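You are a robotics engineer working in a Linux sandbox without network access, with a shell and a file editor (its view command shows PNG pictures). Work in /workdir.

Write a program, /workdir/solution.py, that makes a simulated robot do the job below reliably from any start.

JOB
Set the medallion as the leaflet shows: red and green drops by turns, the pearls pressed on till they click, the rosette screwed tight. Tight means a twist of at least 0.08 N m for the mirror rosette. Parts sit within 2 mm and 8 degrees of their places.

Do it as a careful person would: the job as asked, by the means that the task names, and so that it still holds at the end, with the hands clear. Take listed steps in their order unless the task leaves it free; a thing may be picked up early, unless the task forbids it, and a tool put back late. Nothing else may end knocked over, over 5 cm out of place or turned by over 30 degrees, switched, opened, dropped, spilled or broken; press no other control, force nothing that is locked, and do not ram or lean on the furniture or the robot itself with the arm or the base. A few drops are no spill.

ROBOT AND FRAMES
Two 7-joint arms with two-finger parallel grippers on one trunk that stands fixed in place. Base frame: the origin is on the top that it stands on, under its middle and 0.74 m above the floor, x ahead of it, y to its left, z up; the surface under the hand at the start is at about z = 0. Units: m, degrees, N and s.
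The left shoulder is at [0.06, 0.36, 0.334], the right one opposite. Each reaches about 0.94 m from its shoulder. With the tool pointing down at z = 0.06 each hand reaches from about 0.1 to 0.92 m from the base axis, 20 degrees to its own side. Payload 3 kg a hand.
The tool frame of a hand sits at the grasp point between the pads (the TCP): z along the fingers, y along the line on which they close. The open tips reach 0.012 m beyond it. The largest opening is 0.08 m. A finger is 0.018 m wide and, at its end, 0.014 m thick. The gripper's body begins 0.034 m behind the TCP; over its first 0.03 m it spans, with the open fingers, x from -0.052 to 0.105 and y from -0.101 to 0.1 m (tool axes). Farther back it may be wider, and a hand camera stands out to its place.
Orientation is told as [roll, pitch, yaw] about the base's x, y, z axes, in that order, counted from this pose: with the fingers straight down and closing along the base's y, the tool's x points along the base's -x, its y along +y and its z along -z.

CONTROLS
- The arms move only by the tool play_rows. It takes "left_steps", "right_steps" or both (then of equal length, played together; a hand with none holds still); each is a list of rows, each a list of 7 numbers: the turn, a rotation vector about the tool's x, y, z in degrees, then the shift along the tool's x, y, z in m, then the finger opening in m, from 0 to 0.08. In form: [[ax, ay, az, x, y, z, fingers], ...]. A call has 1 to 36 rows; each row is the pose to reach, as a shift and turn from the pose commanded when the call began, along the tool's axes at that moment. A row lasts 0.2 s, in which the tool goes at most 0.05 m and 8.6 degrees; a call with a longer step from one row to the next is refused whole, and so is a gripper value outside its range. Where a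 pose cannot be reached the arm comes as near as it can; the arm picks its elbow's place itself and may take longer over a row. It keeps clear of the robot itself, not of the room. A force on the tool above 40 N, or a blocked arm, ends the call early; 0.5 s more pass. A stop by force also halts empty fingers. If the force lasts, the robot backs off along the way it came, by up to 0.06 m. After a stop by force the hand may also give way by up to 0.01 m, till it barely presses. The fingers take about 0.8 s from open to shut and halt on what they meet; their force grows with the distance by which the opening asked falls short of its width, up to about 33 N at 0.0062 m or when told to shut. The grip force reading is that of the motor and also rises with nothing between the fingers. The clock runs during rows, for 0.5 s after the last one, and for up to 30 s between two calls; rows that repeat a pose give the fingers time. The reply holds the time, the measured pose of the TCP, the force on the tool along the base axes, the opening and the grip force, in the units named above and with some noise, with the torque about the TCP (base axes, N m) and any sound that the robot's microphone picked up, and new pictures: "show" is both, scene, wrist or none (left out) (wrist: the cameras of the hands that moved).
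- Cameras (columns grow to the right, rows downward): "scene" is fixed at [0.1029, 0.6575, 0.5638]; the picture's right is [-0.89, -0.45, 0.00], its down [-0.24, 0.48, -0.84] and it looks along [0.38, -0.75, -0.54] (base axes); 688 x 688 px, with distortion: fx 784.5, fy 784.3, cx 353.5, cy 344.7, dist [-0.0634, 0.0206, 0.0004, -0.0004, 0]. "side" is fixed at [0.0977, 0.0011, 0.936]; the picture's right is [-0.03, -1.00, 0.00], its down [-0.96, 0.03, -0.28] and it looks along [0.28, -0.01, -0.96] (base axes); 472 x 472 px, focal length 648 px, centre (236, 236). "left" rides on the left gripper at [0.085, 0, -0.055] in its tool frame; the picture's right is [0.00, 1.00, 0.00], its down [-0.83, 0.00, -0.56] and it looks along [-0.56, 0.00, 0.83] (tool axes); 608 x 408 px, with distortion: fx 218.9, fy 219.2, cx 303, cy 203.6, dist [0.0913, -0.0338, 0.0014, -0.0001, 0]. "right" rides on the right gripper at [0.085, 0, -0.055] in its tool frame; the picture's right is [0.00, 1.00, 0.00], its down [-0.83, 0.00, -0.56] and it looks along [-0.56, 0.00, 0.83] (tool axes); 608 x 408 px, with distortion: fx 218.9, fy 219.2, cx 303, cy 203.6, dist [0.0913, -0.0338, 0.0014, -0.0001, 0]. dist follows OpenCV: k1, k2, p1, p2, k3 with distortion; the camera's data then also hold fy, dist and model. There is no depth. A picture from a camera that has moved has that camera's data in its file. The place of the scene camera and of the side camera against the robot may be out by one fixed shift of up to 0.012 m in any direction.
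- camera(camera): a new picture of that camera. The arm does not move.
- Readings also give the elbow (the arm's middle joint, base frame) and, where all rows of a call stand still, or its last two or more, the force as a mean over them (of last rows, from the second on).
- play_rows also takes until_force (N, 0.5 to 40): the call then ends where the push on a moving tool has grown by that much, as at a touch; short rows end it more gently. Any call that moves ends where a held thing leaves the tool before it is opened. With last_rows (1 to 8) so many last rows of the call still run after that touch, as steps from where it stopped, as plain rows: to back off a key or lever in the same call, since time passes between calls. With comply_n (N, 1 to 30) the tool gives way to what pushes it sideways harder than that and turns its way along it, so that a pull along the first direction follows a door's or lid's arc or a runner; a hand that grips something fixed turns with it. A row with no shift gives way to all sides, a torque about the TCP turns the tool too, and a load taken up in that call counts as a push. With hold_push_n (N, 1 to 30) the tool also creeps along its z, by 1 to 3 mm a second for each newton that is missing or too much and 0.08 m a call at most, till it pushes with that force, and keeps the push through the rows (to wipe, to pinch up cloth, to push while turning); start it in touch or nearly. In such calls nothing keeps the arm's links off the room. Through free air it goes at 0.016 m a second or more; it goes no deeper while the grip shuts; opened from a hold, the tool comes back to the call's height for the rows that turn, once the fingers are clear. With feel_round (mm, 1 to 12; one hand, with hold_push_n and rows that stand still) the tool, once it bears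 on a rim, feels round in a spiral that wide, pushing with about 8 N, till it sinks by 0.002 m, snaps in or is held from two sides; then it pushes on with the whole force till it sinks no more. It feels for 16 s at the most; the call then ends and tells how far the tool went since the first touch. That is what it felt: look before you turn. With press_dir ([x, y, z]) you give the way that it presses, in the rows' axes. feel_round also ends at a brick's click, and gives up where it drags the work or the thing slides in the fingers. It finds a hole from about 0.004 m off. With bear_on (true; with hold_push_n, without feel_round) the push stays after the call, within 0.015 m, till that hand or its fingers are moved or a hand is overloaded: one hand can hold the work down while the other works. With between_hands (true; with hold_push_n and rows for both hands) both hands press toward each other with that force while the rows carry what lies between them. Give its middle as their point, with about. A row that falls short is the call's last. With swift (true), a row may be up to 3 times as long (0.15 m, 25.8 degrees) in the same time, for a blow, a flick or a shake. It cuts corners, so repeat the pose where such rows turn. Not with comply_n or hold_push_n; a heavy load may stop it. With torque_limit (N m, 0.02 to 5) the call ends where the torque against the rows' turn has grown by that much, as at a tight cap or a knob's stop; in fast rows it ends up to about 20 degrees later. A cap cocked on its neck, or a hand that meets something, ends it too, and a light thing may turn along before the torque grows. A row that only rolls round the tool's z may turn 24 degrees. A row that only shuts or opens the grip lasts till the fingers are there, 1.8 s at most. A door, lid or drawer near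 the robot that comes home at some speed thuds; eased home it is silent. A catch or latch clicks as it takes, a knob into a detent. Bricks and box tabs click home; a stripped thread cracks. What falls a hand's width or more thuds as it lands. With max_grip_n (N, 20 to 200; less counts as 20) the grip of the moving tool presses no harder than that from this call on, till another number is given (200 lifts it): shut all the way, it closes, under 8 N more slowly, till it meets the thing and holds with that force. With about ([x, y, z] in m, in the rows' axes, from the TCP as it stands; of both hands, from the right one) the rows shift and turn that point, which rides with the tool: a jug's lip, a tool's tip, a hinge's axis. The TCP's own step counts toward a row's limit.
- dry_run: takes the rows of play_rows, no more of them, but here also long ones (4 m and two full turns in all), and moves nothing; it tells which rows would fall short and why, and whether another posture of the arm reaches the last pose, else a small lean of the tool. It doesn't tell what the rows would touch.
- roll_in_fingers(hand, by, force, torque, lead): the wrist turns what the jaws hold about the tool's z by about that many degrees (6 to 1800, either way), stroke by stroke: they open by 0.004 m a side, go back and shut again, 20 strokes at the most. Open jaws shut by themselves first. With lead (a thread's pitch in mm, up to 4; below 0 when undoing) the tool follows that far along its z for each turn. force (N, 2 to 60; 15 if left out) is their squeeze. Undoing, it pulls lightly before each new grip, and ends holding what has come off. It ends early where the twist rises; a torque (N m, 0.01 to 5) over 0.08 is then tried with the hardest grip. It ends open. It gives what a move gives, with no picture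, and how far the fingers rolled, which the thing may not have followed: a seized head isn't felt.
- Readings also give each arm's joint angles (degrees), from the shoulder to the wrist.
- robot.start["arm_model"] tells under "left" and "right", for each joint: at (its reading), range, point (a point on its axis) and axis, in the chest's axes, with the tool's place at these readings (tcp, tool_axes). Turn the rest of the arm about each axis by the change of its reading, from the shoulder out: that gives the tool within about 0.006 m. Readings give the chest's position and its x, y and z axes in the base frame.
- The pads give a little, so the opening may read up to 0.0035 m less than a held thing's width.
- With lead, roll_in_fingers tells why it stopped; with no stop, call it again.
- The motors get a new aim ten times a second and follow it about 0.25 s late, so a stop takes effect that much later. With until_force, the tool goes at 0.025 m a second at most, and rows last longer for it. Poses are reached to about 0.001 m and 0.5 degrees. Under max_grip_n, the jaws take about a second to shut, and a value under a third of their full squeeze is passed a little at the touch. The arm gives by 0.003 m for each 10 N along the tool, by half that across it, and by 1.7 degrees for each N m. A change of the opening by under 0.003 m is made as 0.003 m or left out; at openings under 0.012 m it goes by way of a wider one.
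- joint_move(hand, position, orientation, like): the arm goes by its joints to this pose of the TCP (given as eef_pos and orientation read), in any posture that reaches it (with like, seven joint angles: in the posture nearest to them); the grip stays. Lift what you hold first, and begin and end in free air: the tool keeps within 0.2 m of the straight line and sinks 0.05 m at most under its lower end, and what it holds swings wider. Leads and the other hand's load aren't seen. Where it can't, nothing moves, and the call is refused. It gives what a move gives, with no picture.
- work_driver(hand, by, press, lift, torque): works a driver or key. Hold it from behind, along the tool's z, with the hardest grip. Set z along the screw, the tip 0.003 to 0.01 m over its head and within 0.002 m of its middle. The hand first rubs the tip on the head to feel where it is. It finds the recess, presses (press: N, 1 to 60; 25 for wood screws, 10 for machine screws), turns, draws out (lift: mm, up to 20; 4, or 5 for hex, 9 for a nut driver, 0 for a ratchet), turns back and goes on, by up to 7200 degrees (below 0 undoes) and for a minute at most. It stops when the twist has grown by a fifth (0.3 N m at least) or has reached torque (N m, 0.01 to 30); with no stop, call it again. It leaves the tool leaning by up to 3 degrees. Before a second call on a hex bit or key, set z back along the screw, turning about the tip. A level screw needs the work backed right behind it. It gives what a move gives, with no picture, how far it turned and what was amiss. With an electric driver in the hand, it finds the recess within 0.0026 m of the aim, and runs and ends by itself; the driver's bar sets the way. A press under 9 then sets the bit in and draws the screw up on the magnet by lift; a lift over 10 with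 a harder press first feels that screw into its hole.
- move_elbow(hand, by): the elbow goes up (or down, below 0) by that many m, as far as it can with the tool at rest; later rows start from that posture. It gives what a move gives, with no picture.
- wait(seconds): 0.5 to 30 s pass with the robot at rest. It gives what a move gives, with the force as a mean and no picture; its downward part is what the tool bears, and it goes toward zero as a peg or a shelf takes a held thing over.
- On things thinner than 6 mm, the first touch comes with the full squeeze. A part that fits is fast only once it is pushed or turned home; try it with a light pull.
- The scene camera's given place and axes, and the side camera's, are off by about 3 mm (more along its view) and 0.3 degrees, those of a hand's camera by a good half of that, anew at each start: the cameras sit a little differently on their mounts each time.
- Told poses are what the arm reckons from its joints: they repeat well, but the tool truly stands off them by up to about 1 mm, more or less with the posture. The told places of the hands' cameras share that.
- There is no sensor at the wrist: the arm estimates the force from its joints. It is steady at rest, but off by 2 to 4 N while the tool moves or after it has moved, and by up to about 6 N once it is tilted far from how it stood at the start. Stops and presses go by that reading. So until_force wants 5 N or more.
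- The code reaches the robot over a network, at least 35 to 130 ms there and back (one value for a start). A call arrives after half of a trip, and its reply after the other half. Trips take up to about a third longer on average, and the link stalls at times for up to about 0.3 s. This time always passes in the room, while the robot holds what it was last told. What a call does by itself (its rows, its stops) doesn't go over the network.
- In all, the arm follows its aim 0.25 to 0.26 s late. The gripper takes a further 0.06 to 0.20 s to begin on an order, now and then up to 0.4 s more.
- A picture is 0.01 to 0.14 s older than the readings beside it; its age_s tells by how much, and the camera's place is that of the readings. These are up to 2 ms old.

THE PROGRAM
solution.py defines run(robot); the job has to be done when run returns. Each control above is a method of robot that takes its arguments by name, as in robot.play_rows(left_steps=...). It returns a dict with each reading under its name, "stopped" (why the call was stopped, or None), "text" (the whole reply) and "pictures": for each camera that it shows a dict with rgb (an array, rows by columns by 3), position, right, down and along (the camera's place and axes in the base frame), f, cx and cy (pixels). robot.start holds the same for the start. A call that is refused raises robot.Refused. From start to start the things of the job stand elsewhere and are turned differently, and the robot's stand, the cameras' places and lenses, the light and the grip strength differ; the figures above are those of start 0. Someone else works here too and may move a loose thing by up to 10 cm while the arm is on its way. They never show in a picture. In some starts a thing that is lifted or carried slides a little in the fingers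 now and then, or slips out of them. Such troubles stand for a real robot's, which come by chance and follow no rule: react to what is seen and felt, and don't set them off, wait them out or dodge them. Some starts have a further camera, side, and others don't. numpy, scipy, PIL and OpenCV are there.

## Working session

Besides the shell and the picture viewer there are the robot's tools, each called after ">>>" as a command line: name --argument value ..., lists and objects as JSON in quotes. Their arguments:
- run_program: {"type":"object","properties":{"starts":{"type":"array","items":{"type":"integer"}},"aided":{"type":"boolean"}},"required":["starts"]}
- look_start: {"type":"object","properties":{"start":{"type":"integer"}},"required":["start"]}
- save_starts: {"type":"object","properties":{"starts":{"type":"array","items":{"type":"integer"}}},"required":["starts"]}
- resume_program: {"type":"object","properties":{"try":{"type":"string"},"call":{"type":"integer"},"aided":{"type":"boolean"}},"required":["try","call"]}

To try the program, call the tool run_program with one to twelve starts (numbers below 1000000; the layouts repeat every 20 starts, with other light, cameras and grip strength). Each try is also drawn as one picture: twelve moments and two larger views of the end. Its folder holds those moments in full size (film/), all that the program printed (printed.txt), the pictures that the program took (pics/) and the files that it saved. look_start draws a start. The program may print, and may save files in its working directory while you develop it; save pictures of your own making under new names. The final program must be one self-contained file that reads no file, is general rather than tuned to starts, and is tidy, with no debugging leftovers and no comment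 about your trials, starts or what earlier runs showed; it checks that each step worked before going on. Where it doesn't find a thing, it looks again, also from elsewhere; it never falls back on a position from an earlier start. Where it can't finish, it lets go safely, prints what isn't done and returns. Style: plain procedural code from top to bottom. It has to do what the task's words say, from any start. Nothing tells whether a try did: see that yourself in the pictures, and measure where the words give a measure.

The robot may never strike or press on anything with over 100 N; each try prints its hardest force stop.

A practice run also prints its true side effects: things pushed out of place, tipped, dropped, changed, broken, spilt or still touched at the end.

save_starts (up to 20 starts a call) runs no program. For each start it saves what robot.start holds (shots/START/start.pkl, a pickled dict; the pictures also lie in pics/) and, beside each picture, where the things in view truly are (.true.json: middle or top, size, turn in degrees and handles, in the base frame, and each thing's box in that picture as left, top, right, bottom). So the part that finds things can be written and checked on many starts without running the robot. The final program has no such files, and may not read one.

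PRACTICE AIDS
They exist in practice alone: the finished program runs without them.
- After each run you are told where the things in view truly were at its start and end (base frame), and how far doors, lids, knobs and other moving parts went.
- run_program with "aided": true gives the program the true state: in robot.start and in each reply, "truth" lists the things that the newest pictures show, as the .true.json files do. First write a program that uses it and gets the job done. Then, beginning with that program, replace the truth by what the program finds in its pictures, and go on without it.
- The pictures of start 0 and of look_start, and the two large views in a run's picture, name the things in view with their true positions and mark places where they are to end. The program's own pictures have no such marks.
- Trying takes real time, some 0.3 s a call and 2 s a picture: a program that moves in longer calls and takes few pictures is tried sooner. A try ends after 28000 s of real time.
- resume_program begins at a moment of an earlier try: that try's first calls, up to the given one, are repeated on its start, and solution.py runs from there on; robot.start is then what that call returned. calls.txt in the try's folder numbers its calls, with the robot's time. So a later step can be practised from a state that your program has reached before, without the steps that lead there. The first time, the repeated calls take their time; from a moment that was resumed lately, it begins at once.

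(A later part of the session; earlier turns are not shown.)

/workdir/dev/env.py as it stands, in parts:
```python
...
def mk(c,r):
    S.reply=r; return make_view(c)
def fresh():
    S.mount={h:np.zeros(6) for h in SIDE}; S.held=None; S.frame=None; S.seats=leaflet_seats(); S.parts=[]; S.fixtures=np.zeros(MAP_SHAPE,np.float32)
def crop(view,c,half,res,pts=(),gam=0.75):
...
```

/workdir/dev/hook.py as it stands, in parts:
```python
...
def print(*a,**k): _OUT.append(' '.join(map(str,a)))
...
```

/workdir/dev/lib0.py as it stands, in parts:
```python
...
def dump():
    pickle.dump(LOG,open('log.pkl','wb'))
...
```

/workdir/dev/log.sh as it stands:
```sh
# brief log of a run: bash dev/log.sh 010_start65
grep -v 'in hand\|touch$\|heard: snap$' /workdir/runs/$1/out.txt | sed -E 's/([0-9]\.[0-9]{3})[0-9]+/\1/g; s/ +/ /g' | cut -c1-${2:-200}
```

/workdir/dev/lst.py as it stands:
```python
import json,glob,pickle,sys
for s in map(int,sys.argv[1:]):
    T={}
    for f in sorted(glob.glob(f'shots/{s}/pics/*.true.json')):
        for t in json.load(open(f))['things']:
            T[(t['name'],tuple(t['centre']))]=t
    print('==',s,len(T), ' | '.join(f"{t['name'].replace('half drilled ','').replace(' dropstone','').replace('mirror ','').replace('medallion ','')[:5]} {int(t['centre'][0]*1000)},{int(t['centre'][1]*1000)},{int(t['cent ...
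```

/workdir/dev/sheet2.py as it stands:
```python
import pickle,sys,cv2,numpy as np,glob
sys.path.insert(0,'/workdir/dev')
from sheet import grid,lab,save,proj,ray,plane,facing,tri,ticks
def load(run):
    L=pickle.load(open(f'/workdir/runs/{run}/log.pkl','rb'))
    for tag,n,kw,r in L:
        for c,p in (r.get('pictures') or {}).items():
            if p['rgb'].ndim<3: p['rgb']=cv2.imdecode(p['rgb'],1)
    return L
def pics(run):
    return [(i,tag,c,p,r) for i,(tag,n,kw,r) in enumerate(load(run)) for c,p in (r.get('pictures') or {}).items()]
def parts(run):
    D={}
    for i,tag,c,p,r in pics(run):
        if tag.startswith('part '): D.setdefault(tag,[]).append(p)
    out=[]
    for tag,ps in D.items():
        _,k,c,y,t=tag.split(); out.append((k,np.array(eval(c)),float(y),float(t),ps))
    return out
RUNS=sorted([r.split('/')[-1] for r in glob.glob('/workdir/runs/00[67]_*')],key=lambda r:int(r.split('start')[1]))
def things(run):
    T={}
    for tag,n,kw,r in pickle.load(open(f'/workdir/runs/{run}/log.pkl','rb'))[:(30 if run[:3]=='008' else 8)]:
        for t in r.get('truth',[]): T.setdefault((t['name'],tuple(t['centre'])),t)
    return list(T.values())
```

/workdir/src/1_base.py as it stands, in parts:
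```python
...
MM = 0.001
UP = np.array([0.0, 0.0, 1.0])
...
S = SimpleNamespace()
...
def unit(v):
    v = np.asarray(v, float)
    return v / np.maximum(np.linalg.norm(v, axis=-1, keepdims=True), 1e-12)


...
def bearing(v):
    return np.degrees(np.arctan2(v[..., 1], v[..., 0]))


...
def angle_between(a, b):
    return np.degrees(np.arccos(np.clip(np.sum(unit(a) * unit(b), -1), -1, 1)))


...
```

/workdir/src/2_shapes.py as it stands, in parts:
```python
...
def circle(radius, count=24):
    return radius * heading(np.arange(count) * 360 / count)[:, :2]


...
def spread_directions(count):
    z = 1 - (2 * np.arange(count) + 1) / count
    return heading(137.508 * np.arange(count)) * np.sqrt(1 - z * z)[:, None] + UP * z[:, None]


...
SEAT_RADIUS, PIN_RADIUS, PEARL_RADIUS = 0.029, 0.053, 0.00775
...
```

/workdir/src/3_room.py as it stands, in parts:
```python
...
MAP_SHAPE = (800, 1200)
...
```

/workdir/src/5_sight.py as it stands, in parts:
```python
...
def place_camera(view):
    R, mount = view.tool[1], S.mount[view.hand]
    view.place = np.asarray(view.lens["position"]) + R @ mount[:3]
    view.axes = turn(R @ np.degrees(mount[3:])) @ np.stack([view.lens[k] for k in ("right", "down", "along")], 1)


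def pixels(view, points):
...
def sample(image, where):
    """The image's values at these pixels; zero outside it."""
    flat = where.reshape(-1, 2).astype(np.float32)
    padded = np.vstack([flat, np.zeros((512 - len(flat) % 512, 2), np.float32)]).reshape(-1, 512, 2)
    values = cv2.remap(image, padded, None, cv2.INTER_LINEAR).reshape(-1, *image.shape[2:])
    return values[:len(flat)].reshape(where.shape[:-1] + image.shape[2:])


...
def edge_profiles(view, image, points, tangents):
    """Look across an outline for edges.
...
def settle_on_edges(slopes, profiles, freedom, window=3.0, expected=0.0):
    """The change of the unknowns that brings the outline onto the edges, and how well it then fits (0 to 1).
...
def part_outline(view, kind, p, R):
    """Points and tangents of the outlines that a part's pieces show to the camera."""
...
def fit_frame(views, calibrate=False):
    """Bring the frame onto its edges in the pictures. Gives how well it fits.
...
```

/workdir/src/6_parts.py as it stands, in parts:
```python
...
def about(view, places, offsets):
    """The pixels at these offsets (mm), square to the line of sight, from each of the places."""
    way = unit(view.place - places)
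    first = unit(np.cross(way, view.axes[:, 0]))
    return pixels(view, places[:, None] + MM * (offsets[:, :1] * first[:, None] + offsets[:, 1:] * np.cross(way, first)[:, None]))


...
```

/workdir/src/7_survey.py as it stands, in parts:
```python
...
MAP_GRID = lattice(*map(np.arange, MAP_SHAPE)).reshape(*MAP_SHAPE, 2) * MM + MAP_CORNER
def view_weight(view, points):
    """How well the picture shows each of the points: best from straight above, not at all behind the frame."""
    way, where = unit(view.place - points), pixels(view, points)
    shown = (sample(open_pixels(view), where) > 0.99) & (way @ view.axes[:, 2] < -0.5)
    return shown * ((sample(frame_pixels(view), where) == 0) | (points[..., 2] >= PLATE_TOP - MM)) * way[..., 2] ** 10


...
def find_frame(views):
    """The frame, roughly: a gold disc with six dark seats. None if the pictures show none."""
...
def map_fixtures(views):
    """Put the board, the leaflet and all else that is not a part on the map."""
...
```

```bash
cd /workdir; ls runs; ls runs/011_start87; ls start0/pics shots | head -40
```

```text
002_start0
003_start10
004_start10
005_start10
006_start0
006_start7
006_start8
006_start9
007_start1
007_start11
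007_start12
007_start14
007_start17
007_start18
007_start3
007_start6
008_start20
008_start21
008_start29
008_start34
008_start37
009_start40
009_start45
009_start50
009_start59
010_start60
010_start65
010_start67
010_start68
011_start69
011_start74
011_start77
011_start78
011_start80
011_start87
calls.txt
film
film.png
log.pkl
out.txt
pics
printed.txt
solution.py
shots:
0
1
10
11
12
13
14
15
16
17
18
19
2
3
4
5
6
7
8
9

start0/pics:
000_left.json
000_left.png
000_right.json
000_right.png
000_scene.json
000_scene.png
000_side.json
000_side.png
```

View /workdir/start0/pics/000_side.png

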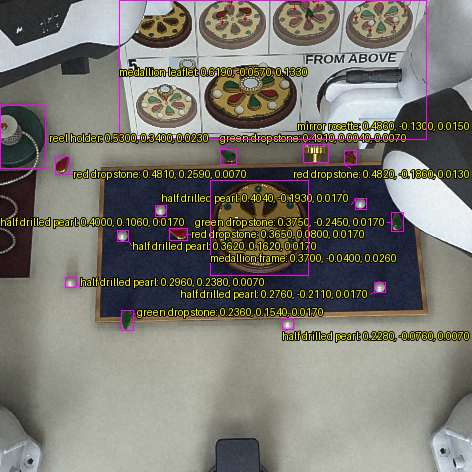

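View /workdir/start0/pics/000_scene.png

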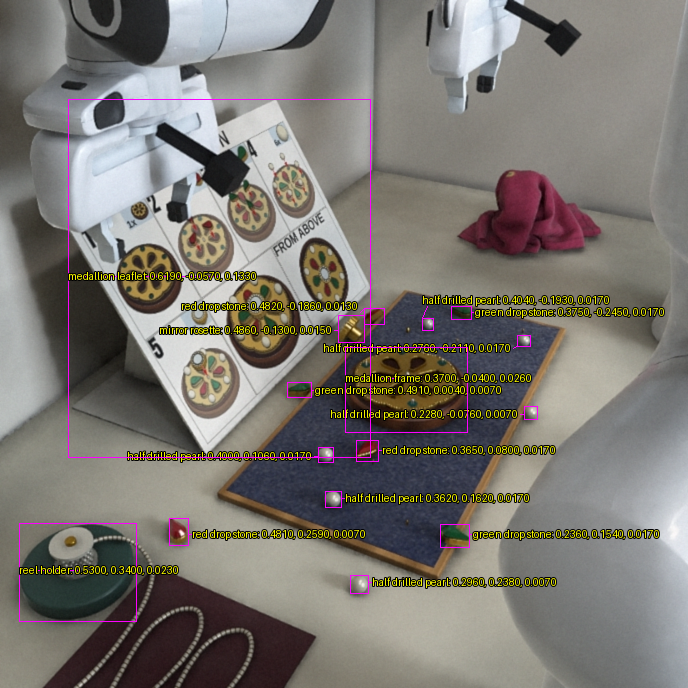

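```bash
cd /workdir; grep -n "survey" runs/011_start87/out.txt | cut -c1-1200
```

```text
1:survey [ 0.4 -0.   0. ] [('red', [421.0, 103.0, 16.0], 0, 1.0), ('red', [395.0, 252.0, 6.0], 0, 1.0), ('red', [482.0, -251.0, 11.0], 39, 1.0), ('green', [377.0, -312.0, 6.0], 0, 1.0), ('red', [487.0, -60.0, -6.0], 158, 1.0), ('green', [494.0, 163.0, 2.0], 114, 1.0), ('pearl', [334.0, 159.0, 16.0], 0, 0.93), ('pearl', [375.0, 99.0, 16.0], 0, 0.92), ('pearl', [357.0, -134.0, 16.0], 0, 0.91), ('pearl', [252.0, 163.0, 16.0], 0, 0.68), ('pearl', [244.0, -107.0, 16.0], 0, 0.26), ('pearl', [213.0, -249.0, 6.0], 0, 0.24), ('pearl', [538.0, 327.0, 6.0], 0, 0.11), ('pearl', [489.0, 303.0, 6.0], 0, 0.1), ('pearl', [234.0, -108.0, 6.0], 0, 0.06), ('pearl', [502.0, 295.0, 6.0], 0, 0.06), ('pearl', [298.0, 388.0, 6.0], 0, 0.04)]
157:survey [ 0.4 -0.   0. ] [('red', [373.0, -102.0, 42.0], 89, 1.0), ('rosette', [445.0, -189.0, 22.0], 0, 1.0), ('pearl', [267.0, 75.0, 16.0], 0, 0.78), ('pearl', [214.0, -254.0, 6.0], 0, 0.26), ('pearl', [243.0, -105.0, 16.0], 0, 0.2), ('pearl', [226.0, -107.0, 6.0], 0, 0.19), ('pearl', [523.0, 298.0, 6.0], 0, 0.19), ('pearl', [547.0, 316.0, 6.0], 0, 0.18), ('pearl', [489.0, 303.0, 6.0], 0, 0.13), ('pearl', [525.0, 342.0, 6.0], 0, 0.08), ('pearl', [501.0, 295.0, 6.0], 0, 0.07)]
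232:survey [ 0.4 -0.   0. ] [('rosette', [445.0, -189.0, 22.0], 0, 1.0), ('pearl', [207.0, -249.0, 6.0], 0, 0.16), ('pearl', [532.0, 321.0, 6.0], 0, 0.1), ('pearl', [484.0, 304.0, 6.0], 0, 0.07), ('pearl', [526.0, 352.0, 6.0], 0, 0.06), ('pearl', [532.0, 336.0, 6.0], 0, 0.05)]
237:survey [ 0.4 -0.   0. ] [('red', [373.0, -106.0, 15.0], 50, 1.0), ('pearl', [216.0, -254.0, 6.0], 0, 0.24), ('pearl', [489.0, 303.0, 6.0], 0, 0.1), ('pearl', [519.0, 298.0, 6.0], 0, 0.09), ('pearl', [546.0, 322.0, 6.0], 0, 0.09), ('pearl', [537.0, 310.0, 6.0], 0, 0.08), ('pearl', [505.0, 292.0, 6.0], 0, 0.06), ('pearl', [483.0, 397.0, 6.0], 0, 0.05)]
241:survey [ 0.4 -0.   0. ] [('rosette', [445.0, -189.0, 22.0], 0, 1.0), ('pearl', [214.0, -254.0, 6.0], 0, 0.35), ('pearl', [523.0, 298.0, 6.0], 0, 0.17), ('pearl', [547.0, 316.0, 6.0], 0, 0.15), ('pearl', [526.0, 334.0, 6.0], 0, 0.14), ('pearl', [534.0, 309.0, 6.0], 0, 0.11), ('pearl', [532.0, 348.0, 6.0], 0, 0.11), ('pearl', [481.0, 301.0, 6.0], 0, 0.11)]
```

```bash
cd /workdir && for s in 0 7 14 17; do python dev/lst.py $s; echo; done
```

```text
== 0 16 green 236,154,17 y-5.0 | green 375,-245,17 y179.0 | green 491,4,7 y-130.0 | pearl 228,-76,7 T82 | pearl 276,-211,17 | pearl 296,238,7 | pearl 362,162,17 | pearl 400,106,17 | pearl 404,-193,17 | frame 370,-40,26 y-90.0 | leafl 619,-57,133 y-90.0 | roset 486,-130,15 y14.0 T62 | red d 365,80,17 y-108.0 | red d 481,259,7 y149.0 | red d 482,-186,13 y22.0 T39 | reel  530,340,23 y-90.0

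== 7 16 green 377,-312,7 y173.0 | green 486,-58,7 y-94.0 T90 | green 493,162,7 y-86.0 T90 | pearl 216,-254,7 | pearl 246,-107,17 | pearl 253,163,17 | pearl 336,158,17 | pearl 357,-134,17 | pearl 377,98,17 | frame 370,-40,26 y-90.0 | leafl 619,-33,133 y-92.0 | roset 445,-187,22 y-164.0 | red d 396,252,7 y151.0 | red d 422,102,17 y133.0 | red d 482,-251,13 y0.0 T36 | reel  530,340,23 y-90.0

== 14 16 blue  355,60,9 y-90.0 | green 239,-153,17 y127.0 | green 381,-158,17 y-136.0 | green 469,-112,17 y-1.0 | pearl 222,14,7 | pearl 283,-199,7 | pearl 295,326,7 T119 | pearl 355,-75,17 | pearl 368,195,17 | pearl 399,218,17 | frame 370,60,26 y-90.0 | leafl 622,37,133 y-92.0 | roset 423,-70,22 y90.0 | red d 356,350,7 y-28.0 | red d 466,-144,17 y176.0 | red d 512,116,7 y-83.0 T90

== 17 16 blue  355,-40,9 y-90.0 | green 252,90,17 y24.0 | green 466,-237,17 y124.0 | green 496,51,7 y80.0 T90 | pearl 243,-110,17 | pearl 294,212,7 | pearl 312,-275,17 | pearl 348,101,17 | pearl 350,155,17 | pearl 351,-154,17 | frame 370,-40,26 y-90.0 | leafl 622,-21,133 y-89.0 | roset 516,-130,20 y116.0 T143 | red d 301,124,17 y118.0 | red d 398,-214,17 y-161.0 | red d 441,111,17 y-1.0
```

```bash
cd /workdir && cat > dev/t14.py <<'EOF'
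exec(open('/workdir/dev/env.py').read())
def first_survey(run):
    fresh(); L=sh.load(run)
    P=[(i,list(r['pictures'])[0],r) for i,(t,n,kw,r) in enumerate(L) if r.get('pictures') and i>0][:16]
    V=[mk(c,r) for i,c,r in P]
    sweep=V[0:4]+V[8:12]
    S.frame=find_frame(V[0:4]) or find_frame(sweep)
    fit_frame(V[4:8],True); fit_frame(V[12:16],True)
    for v in V: place_camera(v)
    return sweep,V,L
def ortho(views,heights):
    points=np.dstack([MAP_GRID,np.broadcast_to(heights,MAP_SHAPE)]); tot,w=0,1e-12
    for v in views:
        k=view_weight(v,points); tot=tot+k[...,None]*sample(v.rgb,pixels(v,points)); w=w+k
    return (tot/w[...,None])
def show(im): return np.ascontiguousarray(np.clip(im,0,255).astype(np.uint8)[100:700][::-1,::-1])
if __name__=='__main__':
    ims=[]
    for run in sys.argv[1:]:
        V,_,L=first_survey(run); map_fixtures(V)
        im=255*(ortho(V,5*MM)/255)**0.75
        e=cv2.Canny((S.clutter>0).astype(np.uint8)*255,50,100)>0; im[e]=(255,0,255)
        ims.append(show(im))
    cv2.imwrite('/workdir/v/a.png',cv2.cvtColor(np.vstack(ims),cv2.COLOR_RGB2BGR))
EOF
python dev/t14.py 011_start87 011_start74
```

```text
(no output)
```

View /workdir/v/a.png

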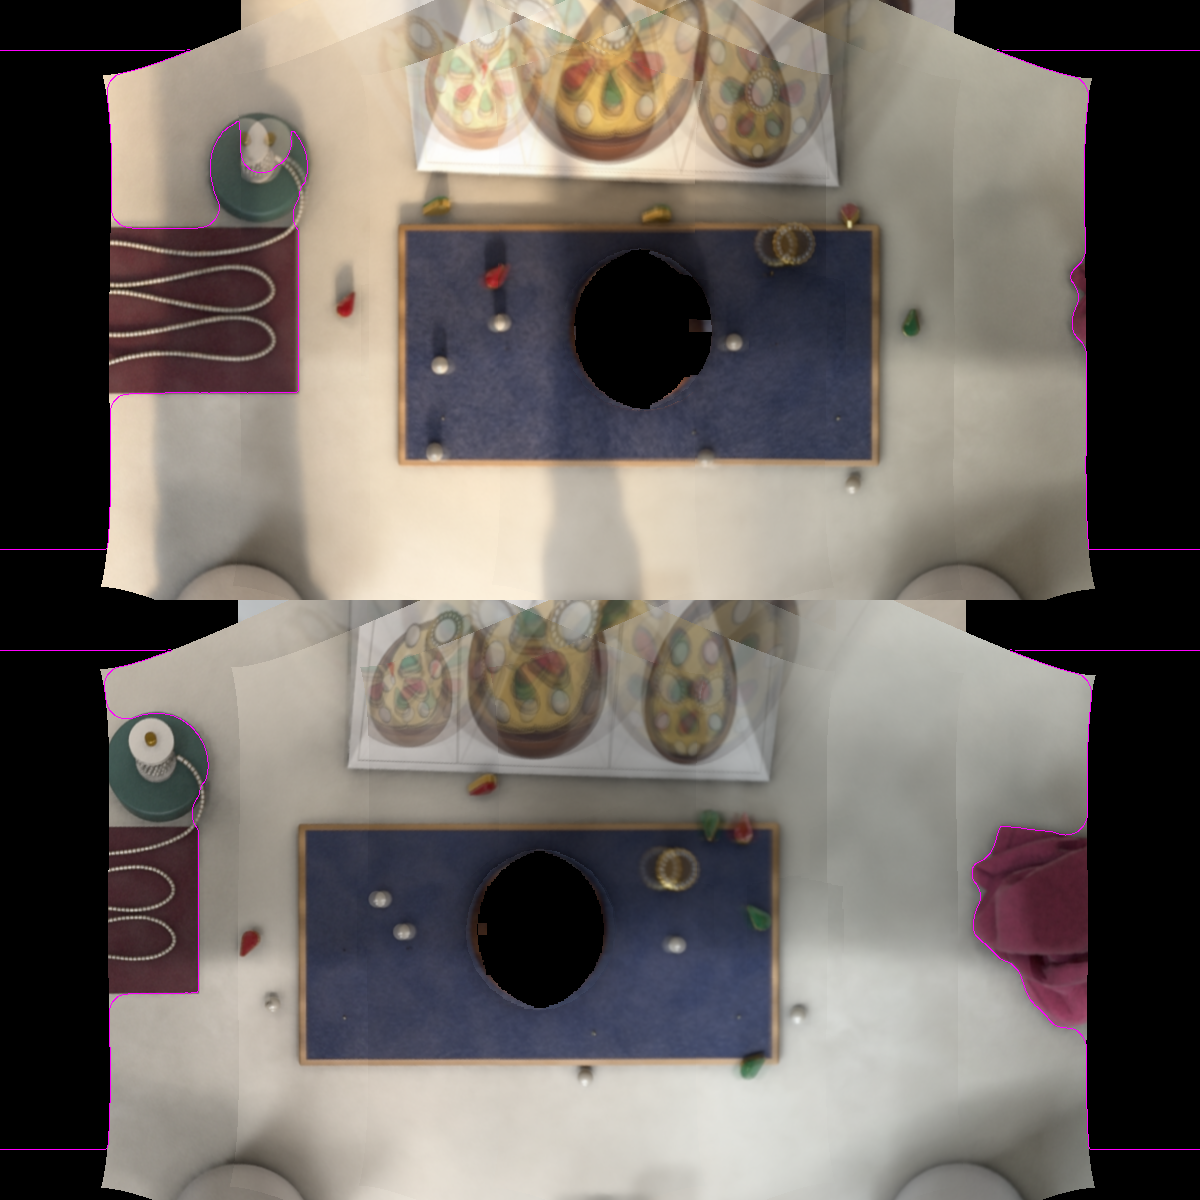

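```bash
cd /workdir && bash dev/log.sh 011_start80 170 | grep -n "pearl\|hole\|down\|plan" | sed -n 1,75p | cut -c1-170
```

```text
5: plan False 0.39 [364. 79.7 22. ] [ 0. 0. 165.] 0.035
7: down [-0.7 0.7 -0.9] [305.6 59.4 23.1] [0.0, 0.1, 179.9] tilt 0.099
10: plan True 0.16 [305.6 51.9 27.1] [ 0. 0. -92.3] 0.026
20: plan False 0.87 [481.8 258.3 14. ] [ 0. 12. -115.] 0.035
22: down [-0.6 0.8 -0.8] [306.4 59.4 25.3] [-0.1, 9.8, 135.1] tilt 2.202
25: plan True 0.13 [309.6 64.3 27.1] [ 0. 0. -141.1] 0.026
34: plan False 2.53 [ 487.2 -184.6 16.3] [0. 0. 0.] 0.025
37: down [-0.2 0.2 -0.6] [291.3 79.3 25.7] [0.3, -25.0, 164.8] tilt 14.308
40: plan True 0.21 [291.4 79.1 27.1] [ 0. 0. -175.4] 0.026
49: plan True 0.18 [241.8 150.4 27.2] [ 0. 0. 175.] 0.026
57: plan True 0.29 [ 370. -246.9 27.3] [ 0. 0. 179.9] 0.026
66: plan False 3.8 [492.7 3.9 12.4] [ 0. 0. -5.] 0.033
71: down [ 0.2 -0.1 -1. ] [284. 42.5 23. ] [-0.1, 0.0, 15.2] tilt 0.100
74: plan True 0.39 [278.6 40.6 27.1] [ 0. 0. -165.3] 0.026
80:== 404.1 right pearl [ 404.5 -194. 16. ]
81: hole 0.0 66.187 0.948 0.960
82: seen pearl [ 404.9 -194.8 15.5] tilt 0.0 yaw -6.787e-12 0
83: plan True 0.0 [ 404.9 -194.8 23.5] [ 0. 0. 95.] 0.025
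89: home? pearl 120 [-0.1 -0.1 -0.2] 0.81
90:== 445.9 right pearl [400. 106. 16.]
91: hole 0.0 64.928 0.991 0.959
92: seen pearl [399.9 104.1 15.6] tilt 0.0 yaw -7.809e-12 0
94: plan True 0.0 [399.9 104.1 23.6] [ 0. 0. 125.] 0.025
101: home? pearl 300 [0.1 0. 0.3] 0.77
102:== 487.7 right pearl [296.5 239.5 6. ]
103: hole 0.021 29.974 0.569 0.608
104: seen pearl [295.8 238.2 5.3] tilt 0.0 yaw -7.142e-12 0
106: plan True 0.03 [295.8 238.2 13.3] [ 0. 0. 125.] 0.025
112: home? pearl 240 [ 0.1 -0. 0.2] 0.79
113:== 537.1 left pearl [361. 163. 16.]
114: hole 0.0 68.052 0.912 0.956
115: seen pearl [361.4 159.1 15.1] tilt 0.0 yaw -1.027e-11 0
116: plan True 0.14 [361.4 159.1 23.1] [ 0. 0. -160.] 0.025
122: home? pearl 60 [0.1 0.1 0.4] 0.76
123:== 581.6 left pearl [ 275.5 -212. 16. ]
124: hole 0.0 65.244 0.969 0.947
125: seen pearl [ 275.7 -214. 15.4] tilt 0.0 yaw -1.702e-12 0
127: plan True 0.05 [ 275.7 -214. 23.4] [ 0. 0. -120.] 0.025
133: home? pearl 180 [ 0.1 -0.1 -0.1] 0.84
134:== 626.2 left pearl [227.5 -77. 6. ]
135: hole 0.086 48.413 0.578 0.679
136: seen pearl [227.1 -76.7 6.2] tilt 0.0 yaw -5.784e-12 0
139: plan False 1.65 [222.1 -76.7 12.7] [ 0. 0. 180.] 0.023
142: down [ 0.8 0.3 -0.2] [280.1 32. 23. ] [0.2, -0.1, -120.3] tilt 4.676
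143:== 664.0 left pearl [282.8 36.3 16.4]
144: hole 0.0 63.975 0.945 0.925
145: seen pearl [283.8 37.1 16.1] tilt 0.0 yaw -4.689e-12 0
146: plan True 0.0 [283.8 37.1 24.1] [ 0. 0. -125.] 0.025
158: down [ 0. -0.3 -0. ] [395.9 71.8 23.7] [0.3, 0.2, -104.7] tilt 0.538
159:== 735.3 left pearl [396.1 71.7 15.7]
160: hole 0.0 39.308 0.949 0.913
161: seen pearl [396.2 71.4 16.1] tilt 0.0 yaw -1.596e-11 0
162: plan True 0.0 [396.2 71.4 24.1] [ 0. 0. -110.] 0.025
174: down [-0.2 0.4 0.2] [395.9 71.8 24. ] [0.1, 0.3, -105.1] tilt 0.509
175:== 816.9 left pearl [395.8 72.4 15.9]
176: hole 0.031 54.987 0.860 0.913
177: seen pearl [395.7 72.6 16.2] tilt 0.0 yaw 7.704e-12 0
178: plan True 0.0 [395.7 72.6 24.2] [ 0. 0. -110.] 0.025
190: down [0. 0.2 0.2] [396. 71.7 24.5] [0.0, -0.1, -104.8] tilt 0.299
191:== 899.4 left pearl [396. 72.2 16. ]
192: hole 0.069 54.987 0.890 0.925
193: seen pearl [395.9 71.8 16.2] tilt 0.0 yaw -5.537e-12 0
194: plan True 0.0 [395.9 71.8 24.2] [ 0. 0. -110.] 0.025
206: down [ 0.5 -0.3 0.2] [395.9 71.8 24. ] [0.3, 0.0, -104.9] tilt 0.299
207:== 982.5 left pearl [396.5 71.7 15.9]
208: hole 0.284 57.231 0.940 0.929
209: seen pearl [396.2 71. 16.2] tilt 0.0 yaw -8.851e-12 0
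210: plan True 0.0 [396.2 71. 24.2] [ 0. 0. -110.] 0.025
222: down [0.4 0.4 0.6] [395.8 71.5 23.4] [0.0, 0.0, -105.2] tilt 0.223
223:== 1064.7 left pearl [396.4 72.4 16.3]
224: hole 0.0 39.308 0.887 0.932
225: seen pearl [396.5 71.1 16.2] tilt 0.0 yaw -3.163e-13 0
226: plan True 0.0 [396.5 71.1 24.2] [ 0. 0. -110.] 0.025
238: down [ 0.1 -0.5 0.4] [396.1 72.2 23.5] [0.0, -0.1, -104.7] tilt 7.491e-06
239:== 1148.1 left pearl [396.1 71.5 16.1]
```

```bash
cd /workdir && cat > dev/t15.py <<'EOF'
exec(open('/workdir/dev/env.py').read())
import re
def episodes(run):
    """(start time, kind, place) of each advance, with the seen place"""
    E=[]
    for l in open(f'/workdir/runs/{run}/out.txt'):
        if l.startswith('=='): a=l.split(); E.append(dict(t=float(a[1]),kind=a[3],p=None,lines=[]))
        elif E:
            E[-1]['lines'].append(l.rstrip())
            m=re.match(r'\s+seen (\w+) \[(.*?)\]',l)
            if m: E[-1]['p']=np.array(list(map(float,m[2].split())))*MM; E[-1]['kind']=m[1]
    for a,b in zip(E,E[1:]+[dict(t=1e9)]): a['end']=b['t']
    return E
def load_lazy(run):
    return pickle.load(open(f'/workdir/runs/{run}/log.pkl','rb'))
def view_of(r):
    c=list(r['pictures'])[0]; p=r['pictures'][c]
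    if p['rgb'].ndim<3: p['rgb']=cv2.imdecode(p['rgb'],1)
    return mk(c,r)
def calib(L):
    fresh(); V=[view_of(r) for t,n,kw,r in L[1:40] if r.get('pictures')][:16]
    sweep=V[0:4]+V[8:12]
    S.frame=find_frame(V[0:4]) or find_frame(sweep)
    fit_frame(V[4:8],True); fit_frame(V[12:16],True)
    for v in V: place_camera(v)
    map_fixtures(sweep)
    return sweep
def ep_views(L,e):
    return [view_of(r) for t,n,kw,r in L[1:] if r.get('pictures') and e['t']<r['t']<=e['end']]
if __name__=='__main__':
    run=sys.argv[1]; L=load_lazy(run); calib(L); E=[e for e in episodes(run) if e['kind']=='pearl' and e['p'] is not None]
    rows=[]
    for k in map(int,sys.argv[2:]):
        e=E[k]; V=ep_views(L,e); print(k,e['t'],e['p']*1e3,len(V),[l for l in e['lines'] if 'hole' in l])
        ims=[crop(v,e['p'],0.012,0.00016,gam=1) for v in V[:8]]
        ims+=[ims[0]*0]*(8-len(ims)); rows.append(np.hstack(ims))
    cv2.imwrite('/workdir/v/a.png',cv2.cvtColor(np.vstack(rows),cv2.COLOR_RGB2BGR))
EOF
python dev/t15.py 011_start80 4 5 6 7 8 10 20 30
```

```text
4 581.6 [ 275.7 -214.    15.4] 9 ['  hole 0.0 65.24430510870886 0.969918065374219 0.9471022707371753']
5 626.2 [227.1 -76.7   6.2] 4 ['  hole 0.08683112868258061 48.41349988129347 0.5788481188051555 0.6793201425220246']
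6 664.0 [283.8  37.1  16.1] 6 ['  hole 0.0 63.97584661077483 0.945885672715418 0.925158531125201']
7 735.3 [396.2  71.4  16.1] 9 ['  hole 0.0 39.30815968277711 0.9495057600980057 0.913732054264622']
8 816.9 [395.7  72.6  16.2] 9 ['  hole 0.03110900855317375 54.98785914958924 0.8609552887410588 0.913872242340279']
10 982.5 [396.2  71.   16.2] 9 ['  hole 0.2844666141543343 57.23122763458206 0.9405932158464557 0.9297585869023336']
20 1808.0 [396.1  71.5  16.1] 9 ['  hole 0.0 39.30815968277711 0.9404913085672838 0.9381267958633415']
30 2631.8 [396.2  72.   16.1] 9 ['  hole 0.3432380799596716 76.77650980492578 0.904385922912441 0.8993496583567858']
```

View /workdir/v/a.png

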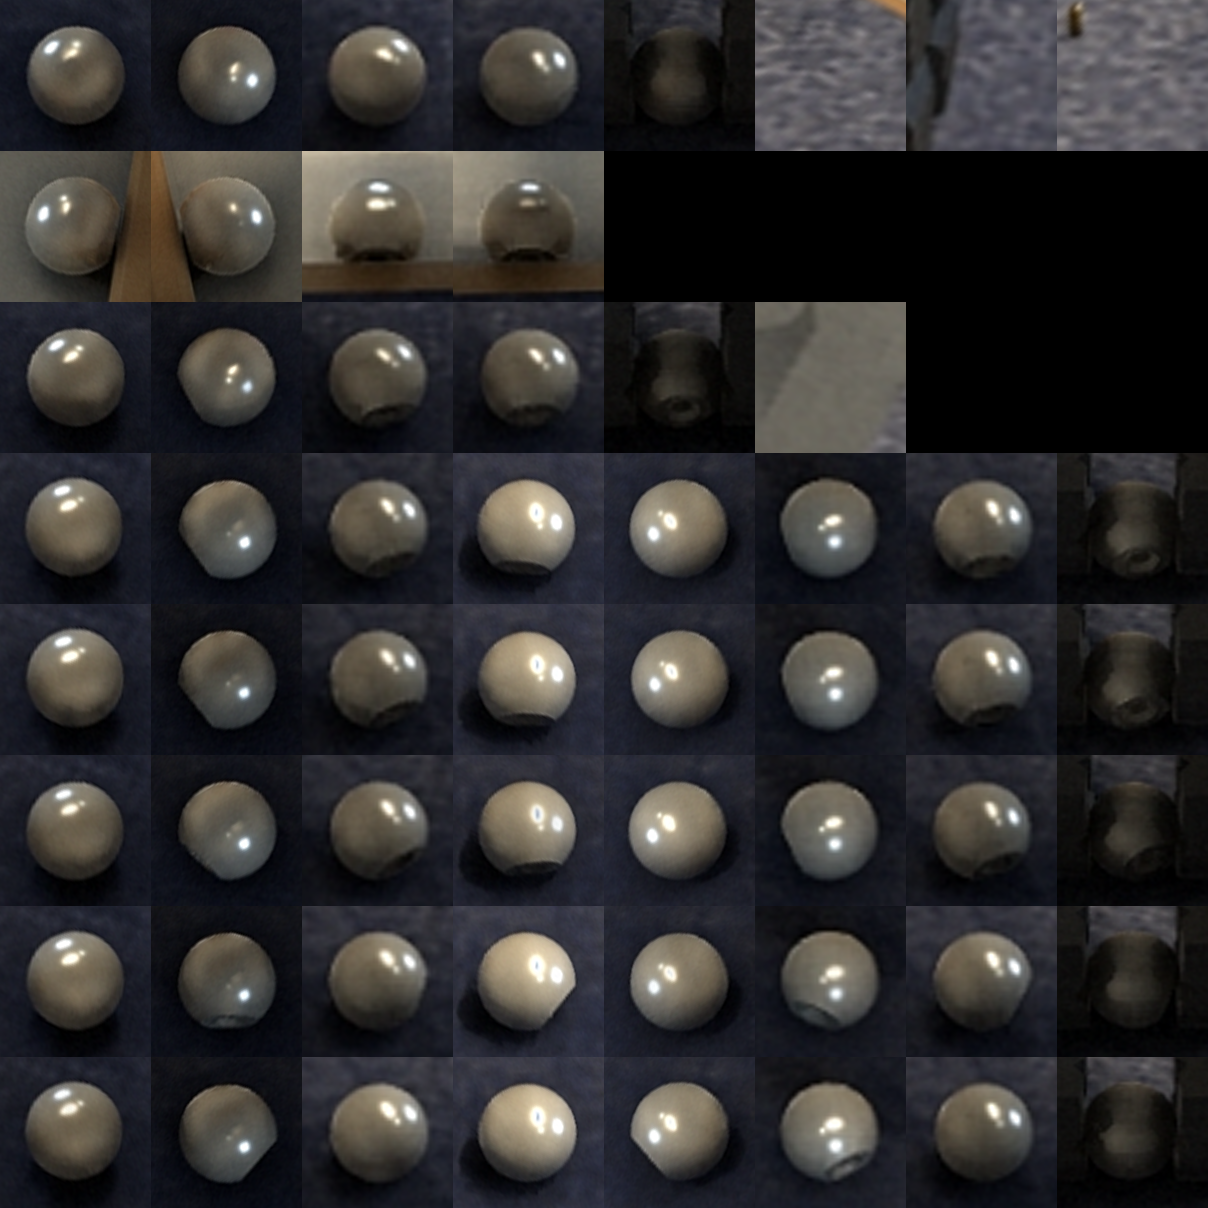

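```bash
cd /workdir && cat > dev/t16.py <<'EOF'
# collect all pearl inspections into a small file: crops are kept as views
exec(open('/workdir/dev/t15.py').read().split("if __name__")[0])
out=[]
for run in ['010_start65','010_start60','010_start67','010_start68','011_start69','011_start74','011_start77','011_start78','011_start80','011_start87']:
    L=load_lazy(run); calib(L); E=[e for e in episodes(run) if e['kind']=='pearl' and e['p'] is not None]
    n=0
    for k,e in enumerate(E):
        txt='\n'.join(e['lines']); good='home? pearl' in txt; refused=txt.count('lowered')>4 and not good
        if refused:
            n+=1
            if n>6 and n%4: continue
        R=[r for t,nn,kw,r in L[1:] if r.get('pictures') and e['t']<r['t']<=e['end']]
        V=[]
        for r in R:
            c=list(r['pictures'])[0]
            if abs(r[c+'_width']-0.04)>0.0012 or len(V)==6: break
            v=view_of(r); V.append(SimpleNamespace(hand=v.hand,lens=v.lens,tool=v.tool,opening=v.opening,place=v.place,axes=v.axes))
        on_felt=bool((abs((e['p']-S.board.p)@S.board.R)[:2]<[0.1,0.22]).all())
        out.append(dict(run=run,k=k,p=e['p'],views=V,label='up' if good else 'tipped' if refused else '?',felt=on_felt))
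    print(run,len(E),len(out))
pickle.dump(out,open('/workdir/dev/pearls.pkl','wb'))
EOF
time python dev/t16.py
```

```text
010_start65 7 7
010_start60 0 7
010_start67 6 13
010_start68 6 19
011_start69 18 36
011_start74 56 62
011_start77 7 69
011_start78 10 79
011_start80 48 102
011_start87 9 111
real	1m15.957s
user	1m14.270s
sys	0m4.381s
```

```bash
cd /workdir && cat > dev/t17.py <<'EOF'
exec(open('/workdir/dev/env.py').read())
fresh()
D=pickle.load(open('/workdir/dev/pearls.pkl','rb'))
for d in D:
    for v in d['views']: v.rgb=cv2.GaussianBlur(v.lens['rgb'].astype(np.float32),(0,0),0.7)
HOLES=spread_directions(2500)
def centred(v,p):
    q=SimpleNamespace(kind='pearl',p=p.copy(),R=np.eye(3))
    for w in (2,1.2):
        pts,tan=part_outline(v,'pearl',q.p,q.R); rates,prof=edge_profiles(v,v.rgb,pts,tan)
        ch,_=settle_on_edges(rates@v.axes[:,:2],prof,[MM,MM],w); q.p=q.p+v.axes[:,:2]@ch
    return q.p
def step_across(v,curves,g0):
    across=unit(np.gradient(curves,axis=1))[...,::-1]*[-1,1]
    light=np.log(v.rgb+10)
    g=np.linalg.norm(sample(light,curves+0.8*across)-sample(light,curves-0.8*across),axis=-1)
    return g*g/(g*g+g0*g0)*np.linalg.norm(np.gradient(curves,axis=1),axis=-1)*np.linalg.norm(v.place-P)/v.lens['f']/MM
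def holes(views,p,g0=0.25,b=0.3):
    global P; P=p
    e1=unit(np.cross(HOLES,[0.3,0.5,0.1])); e2=np.cross(HOLES,e1); c=circle(1,36)
    rim=unit(5.7*HOLES[:,None]+5.25*(c[None,:,:1]*e1[:,None]+c[None,:,1:]*e2[:,None]))
    tot=0
    for v in views:
        q=centred(v,p); way=unit(v.place-q)
        seen=(rim@way>0.08)
        cur=pixels(v,q+rim*PEARL_RADIUS)
        ds=np.linalg.norm(np.gradient(cur,axis=1),axis=-1)*np.linalg.norm(v.place-P)/v.lens['f']/MM
        s=((step_across(v,cur,g0)-b*ds)*seen).sum(1)
        limb=part_outline(v,'pearl',q,None)[0]; cut=HOLES@unit(limb-q).T>0.735
        e=step_across(v,pixels(v,limb)[None],g0)[0]-b*0.81
        tot=tot+s-cut@e
    return HOLES[tot.argmax()],tot.max(),tot
if __name__=='__main__':
    for lab in ('up','tipped','?'):
      for felt in (True,False):
        print(lab,felt)
        r=[]
        for d in D:
            if d['label']==lab and d['felt']==felt:
                h,e,_=holes(d['views'],d['p']); r.append(f"{d['run'][-2:]}/{d['k']}({len(d['views'])}):{e:.1f}@{angle_between(-h,UP):.0f}")
        print('   ',' '.join(r))
EOF
time python dev/t17.py
```

```text
up True
    65/0(3):21.3@161 65/1(3):16.6@152 65/2(3):17.0@178 65/5(3):18.1@176 65/6(3):16.2@145 67/0(3):16.7@147 67/1(3):15.9@162 67/2(3):18.1@178 68/0(3):20.5@151 68/1(3):15.8@177 68/2(3):18.4@143 68/3(3):18.4@143 68/5(3):16.7@178 69/0(3):17.7@142 69/1(3):18.4@146 69/4(3):14.8@175 69/5(3):17.9@146 69/17(6):32.9@178 74/0(3):18.7@143 74/1(3):15.9@147 74/2(3):16.9@173 74/54(6):31.9@178 77/0(3):14.6@163 77/1(3):15.0@161 77/4(3):12.2@159 78/0(3):16.3@151 78/1(3):15.0@152 78/2(3):21.2@156 78/8(6):30.0@178 80/0(3):19.0@158 80/1(3):19.7@145 80/3(3):18.2@151 80/4(3):17.3@145 80/47(6):27.1@178 87/0(3):8.1@177 87/1(3):8.3@177 87/2(3):23.1@161 87/3(3):8.4@177 87/8(3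):15.6@144
up False
    65/3(4):17.1@134 67/3(3):11.6@145 67/4(4):38.4@103 69/2(3):14.7@144 74/4(4):0.5@15 74/55(3):5.1@147 77/2(3):1.1@164 77/3(3):0.0@47 77/6(3):7.8@120 78/3(3):12.4@146 78/9(3):8.0@146 80/2(3):0.2@48 87/5(3):12.7@148
tipped True
    69/7(3):24.7@152 69/8(6):30.9@177 69/11(3):17.0@175 69/12(6):32.9@178 69/13(6):33.3@178 69/14(6):33.8@178 74/7(3):21.4@142 74/8(6):31.8@178 74/9(6):32.2@178 74/10(6):33.3@178 74/11(6):31.8@178 74/12(6):32.8@171 74/14(6):33.1@171 74/18(6):32.8@171 74/22(6):31.8@171 74/26(6):33.6@171 74/30(6):32.7@178 74/34(6):31.7@171 74/38(6):34.4@178 74/42(6):32.2@178 74/46(6):34.1@171 74/50(6):31.3@178 78/5(3):19.2@178 78/6(6):33.8@178 80/6(3):23.9@146 80/7(6):31.1@178 80/8(6):31.1@178 80/9(6):31.9@178 80/10(6):29.8@178 80/11(6):32.3@178 80/13(6):32.3@172 80/17(6):30.9@177 80/21(6):31.9@178 80/25(6):32.0@177 80/29(6):33.2@177 80/33(6):31.5@172 80/37(6):30.6@177 80/41(6):32.1@172 80/45(6):31.4@172
tipped False
    
? True
    69/9(6):34.4@177 69/10(6):47.9@176 69/16(6):34.0@178 74/6(6):39.9@171 74/53(6):32.0@178 78/7(6):34.2@178 80/46(6):33.3@178
? False
    65/4(4):7.6@122 67/5(6):8.6@158 68/4(3):10.4@162 69/3(4):7.6@118 69/6(6):11.2@121 74/3(6):10.3@109 74/5(6):3.0@112 77/5(3):6.0@167 78/4(6):18.0@156 80/5(3):3.8@143 87/4(6):18.2@159 87/6(6):20.8@162 87/7(5):10.3@125
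real	0m16.049s
user	0m14.874s
sys	0m1.973s
```

```bash
cd /workdir && cat > dev/t17.py <<'EOF'
exec(open('/workdir/dev/env.py').read())
fresh()
D=pickle.load(open('/workdir/dev/pearls.pkl','rb'))
for d in D:
    for v in d['views']: v.rgb=cv2.GaussianBlur(v.lens['rgb'].astype(np.float32),(0,0),0.7)
HOLES=spread_directions(2500)
def centred(v,p):
    q=SimpleNamespace(kind='pearl',p=p.copy(),R=np.eye(3))
    for w in (2,1.2):
        pts,tan=part_outline(v,'pearl',q.p,q.R); rates,prof=edge_profiles(v,v.rgb,pts,tan)
        ch,_=settle_on_edges(rates@v.axes[:,:2],prof,[MM,MM],w); q.p=q.p+v.axes[:,:2]@ch
    return q.p
def holes(views,p,g0=0.12,b=0.3):
    e1=unit(np.cross(HOLES,[0.3,0.5,0.1])); e2=np.cross(HOLES,e1); c=circle(1,36)
    spokes=c[None,:,:1]*e1[:,None]+c[None,:,1:]*e2[:,None]
    rim=unit(5.7*HOLES[:,None]+5.25*spokes)
    tot=0
    for v in views:
        q=centred(v,p); way=unit(v.place-q); scale=np.linalg.norm(v.place-q)/v.lens['f']/MM
        light=np.log(v.rgb[...,:2].mean(2)+10)
        level=np.median(sample(light,about(v,q[None],np.vstack([circle(2,8),circle(4,16)]))))
        light=np.minimum(light,level+0.15)
        def fall(points,inward):
            cur=pixels(v,points); t=np.gradient(cur,axis=1); across=unit(t)[...,::-1]*[-1,1]
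            across=across*np.sign(np.sum((pixels(v,points+inward*MM)-cur)*across,-1))[...,None]
            g=np.maximum(sample(light,cur-0.8*across)-sample(light,cur+0.8*across),0)
            return (g*g/(g*g+g0*g0)-b)*np.linalg.norm(t,axis=-1)*scale
        inward=unit(HOLES[:,None]-rim*0.735)
        s=(fall(q+rim*PEARL_RADIUS,inward)*(rim@way>0.08)).sum(1)
        limb=part_outline(v,'pearl',q,None)[0]; cut=HOLES@unit(limb-q).T>0.735
        e=fall(limb[None],unit(limb-q)[None])[0]
        mouth=fall(q+(5.3*HOLES[:,None]+2.0*spokes[:,::3])*MM,-spokes[:,::3]).sum(1)*(HOLES@way>0.5)
        tot=tot+s-cut@e+mouth
    return HOLES[tot.argmax()],tot.max(),tot
if __name__=='__main__':
    for lab in ('up','tipped','?'):
      for felt in (True,False):
        print(lab,felt)
        r=[]
        for d in D:
            if d['label']==lab and d['felt']==felt:
                h,e,_=holes(d['views'],d['p']); r.append(f"{d['run'][-2:]}/{d['k']}({len(d['views'])}):{e:.1f}@{angle_between(-h,UP):.0f}")
        print('   ',' '.join(r))
EOF
time python dev/t17.py
```

```text
up True
    65/0(3):0.8@29 65/1(3):0.6@27 65/2(3):0.6@27 65/5(3):0.5@27 65/6(3):0.6@36 67/0(3):0.6@28 67/1(3):0.5@25 67/2(3):1.3@46 68/0(3):0.5@29 68/1(3):0.6@25 68/2(3):0.5@28 68/3(3):0.7@37 68/5(3):0.6@26 69/0(3):0.7@64 69/1(3):0.5@29 69/4(3):0.5@50 69/5(3):0.5@30 69/17(6):0.5@23 74/0(3):0.5@25 74/1(3):0.6@28 74/2(3):0.5@69 74/54(6):0.6@28 77/0(3):0.5@34 77/1(3):0.6@25 77/4(3):0.5@22 78/0(3):0.8@60 78/1(3):0.5@30 78/2(3):0.5@25 78/8(6):0.7@32 80/0(3):0.6@30 80/1(3):0.5@25 80/3(3):0.5@27 80/4(3):0.6@63 80/47(6):0.5@26 87/0(3):1.1@43 87/1(3):1.0@32 87/2(3):0.4@44 87/3(3):0.6@32 87/8(3):0.5@24
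up False
    65/3(4):0.8@56 67/3(3):0.6@29 67/4(4):16.6@63 69/2(3):0.6@55 74/4(4):0.9@58 74/55(3):0.7@51 77/2(3):0.6@27 77/3(3):0.3@37 77/6(3):0.5@53 78/3(3):0.5@24 78/9(3):0.5@24 80/2(3):0.3@29 87/5(3):0.5@26
tipped True
    69/7(3):13.1@68 69/8(6):6.3@73 69/11(3):0.5@28 69/12(6):0.5@22 69/13(6):6.2@55 69/14(6):8.6@54 74/7(3):0.5@23 74/8(6):0.7@27 74/9(6):0.8@23 74/10(6):1.1@28 74/11(6):1.2@31 74/12(6):2.5@40 74/14(6):0.7@27 74/18(6):1.0@36 74/22(6):7.0@52 74/26(6):6.9@53 74/30(6):0.5@38 74/34(6):10.6@61 74/38(6):5.0@43 74/42(6):11.0@58 74/46(6):10.9@59 74/50(6):5.6@58 78/5(3):2.8@45 78/6(6):11.7@55 80/6(3):2.0@56 80/7(6):8.6@61 80/8(6):11.8@61 80/9(6):16.8@60 80/10(6):11.2@60 80/11(6):5.7@40 80/13(6):8.3@40 80/17(6):3.8@49 80/21(6):2.5@58 80/25(6):0.9@32 80/29(6):9.5@59 80/33(6):5.8@49 80/37(6):3.9@41 80/41(6):3.8@60 80/45(6):7.4@58
tipped False
    
? True
    69/9(6):0.8@70 69/10(6):2.6@108 69/16(6):8.7@54 74/6(6):0.4@25 74/53(6):12.4@58 78/7(6):11.2@54 80/46(6):8.6@50
? False
    65/4(4):0.5@50 67/5(6):3.3@91 68/4(3):22.3@78 69/3(4):0.5@24 69/6(6):0.8@26 74/3(6):12.2@112 74/5(6):9.2@112 77/5(3):5.0@121 78/4(6):2.0@61 80/5(3):22.1@84 87/4(6):10.6@72 87/6(6):3.9@65 87/7(5):1.3@39
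real	0m23.157s
user	0m22.044s
sys	0m1.859s
```

```bash
cd /workdir && cat > dev/t18.py <<'EOF'
exec(open('/workdir/dev/t17.py').read().split("if __name__")[0])
rows=[]
for a in sys.argv[1:]:
    r,k=a.split('/'); d=[d for d in D if d['run'].endswith(r) and d['k']==int(k)][0]
    h,e,_=holes(d['views'],d['p']); print(a,round(e,1),round(float(angle_between(-h,UP))),round(float(bearing(h))),d['p']*1e3)
    e1=unit(np.cross(h,[.3,.5,.1])); c=circle(1,20); rim=5.7*h+5.25*(c[:,:1]*e1+c[:,1:]*np.cross(h,e1))
    ims=[]
    for v in d['views']:
        q=centred(v,d['p']); ims.append(crop(v,q,0.011,0.00015,[((q+rim*MM)[rim@unit(v.place-q)>-0.5],(255,0,255))] if e>1.5 else [],gam=0.7))
    ims+=[ims[0]*0]*(6-len(ims)); rows.append(np.hstack(ims))
cv2.imwrite('/workdir/v/a.png',cv2.cvtColor(np.vstack(rows),cv2.COLOR_RGB2BGR))
EOF
python dev/t18.py 74/6 74/8 74/10 74/22 69/12 69/10 80/7 80/25 67/4
```

```text
74/6 0.4 25 -56 [284.2 -36.9  16.5]
74/8 0.7 27 41 [282.  -42.6  16.5]
74/10 1.1 28 -136 [281.6 -42.3  16.4]
74/22 7.0 52 174 [281.9 -42.4  16.5]
69/12 0.5 22 142 [282.   36.4  16.7]
69/10 2.6 108 -98 [391.   52.1  16.6]
80/7 8.6 61 80 [396.2  71.4  16.1]
80/25 0.9 32 -67 [396.   72.2  16.2]
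67/4 16.6 63 -105 [252.2 163.2  16.1]
```

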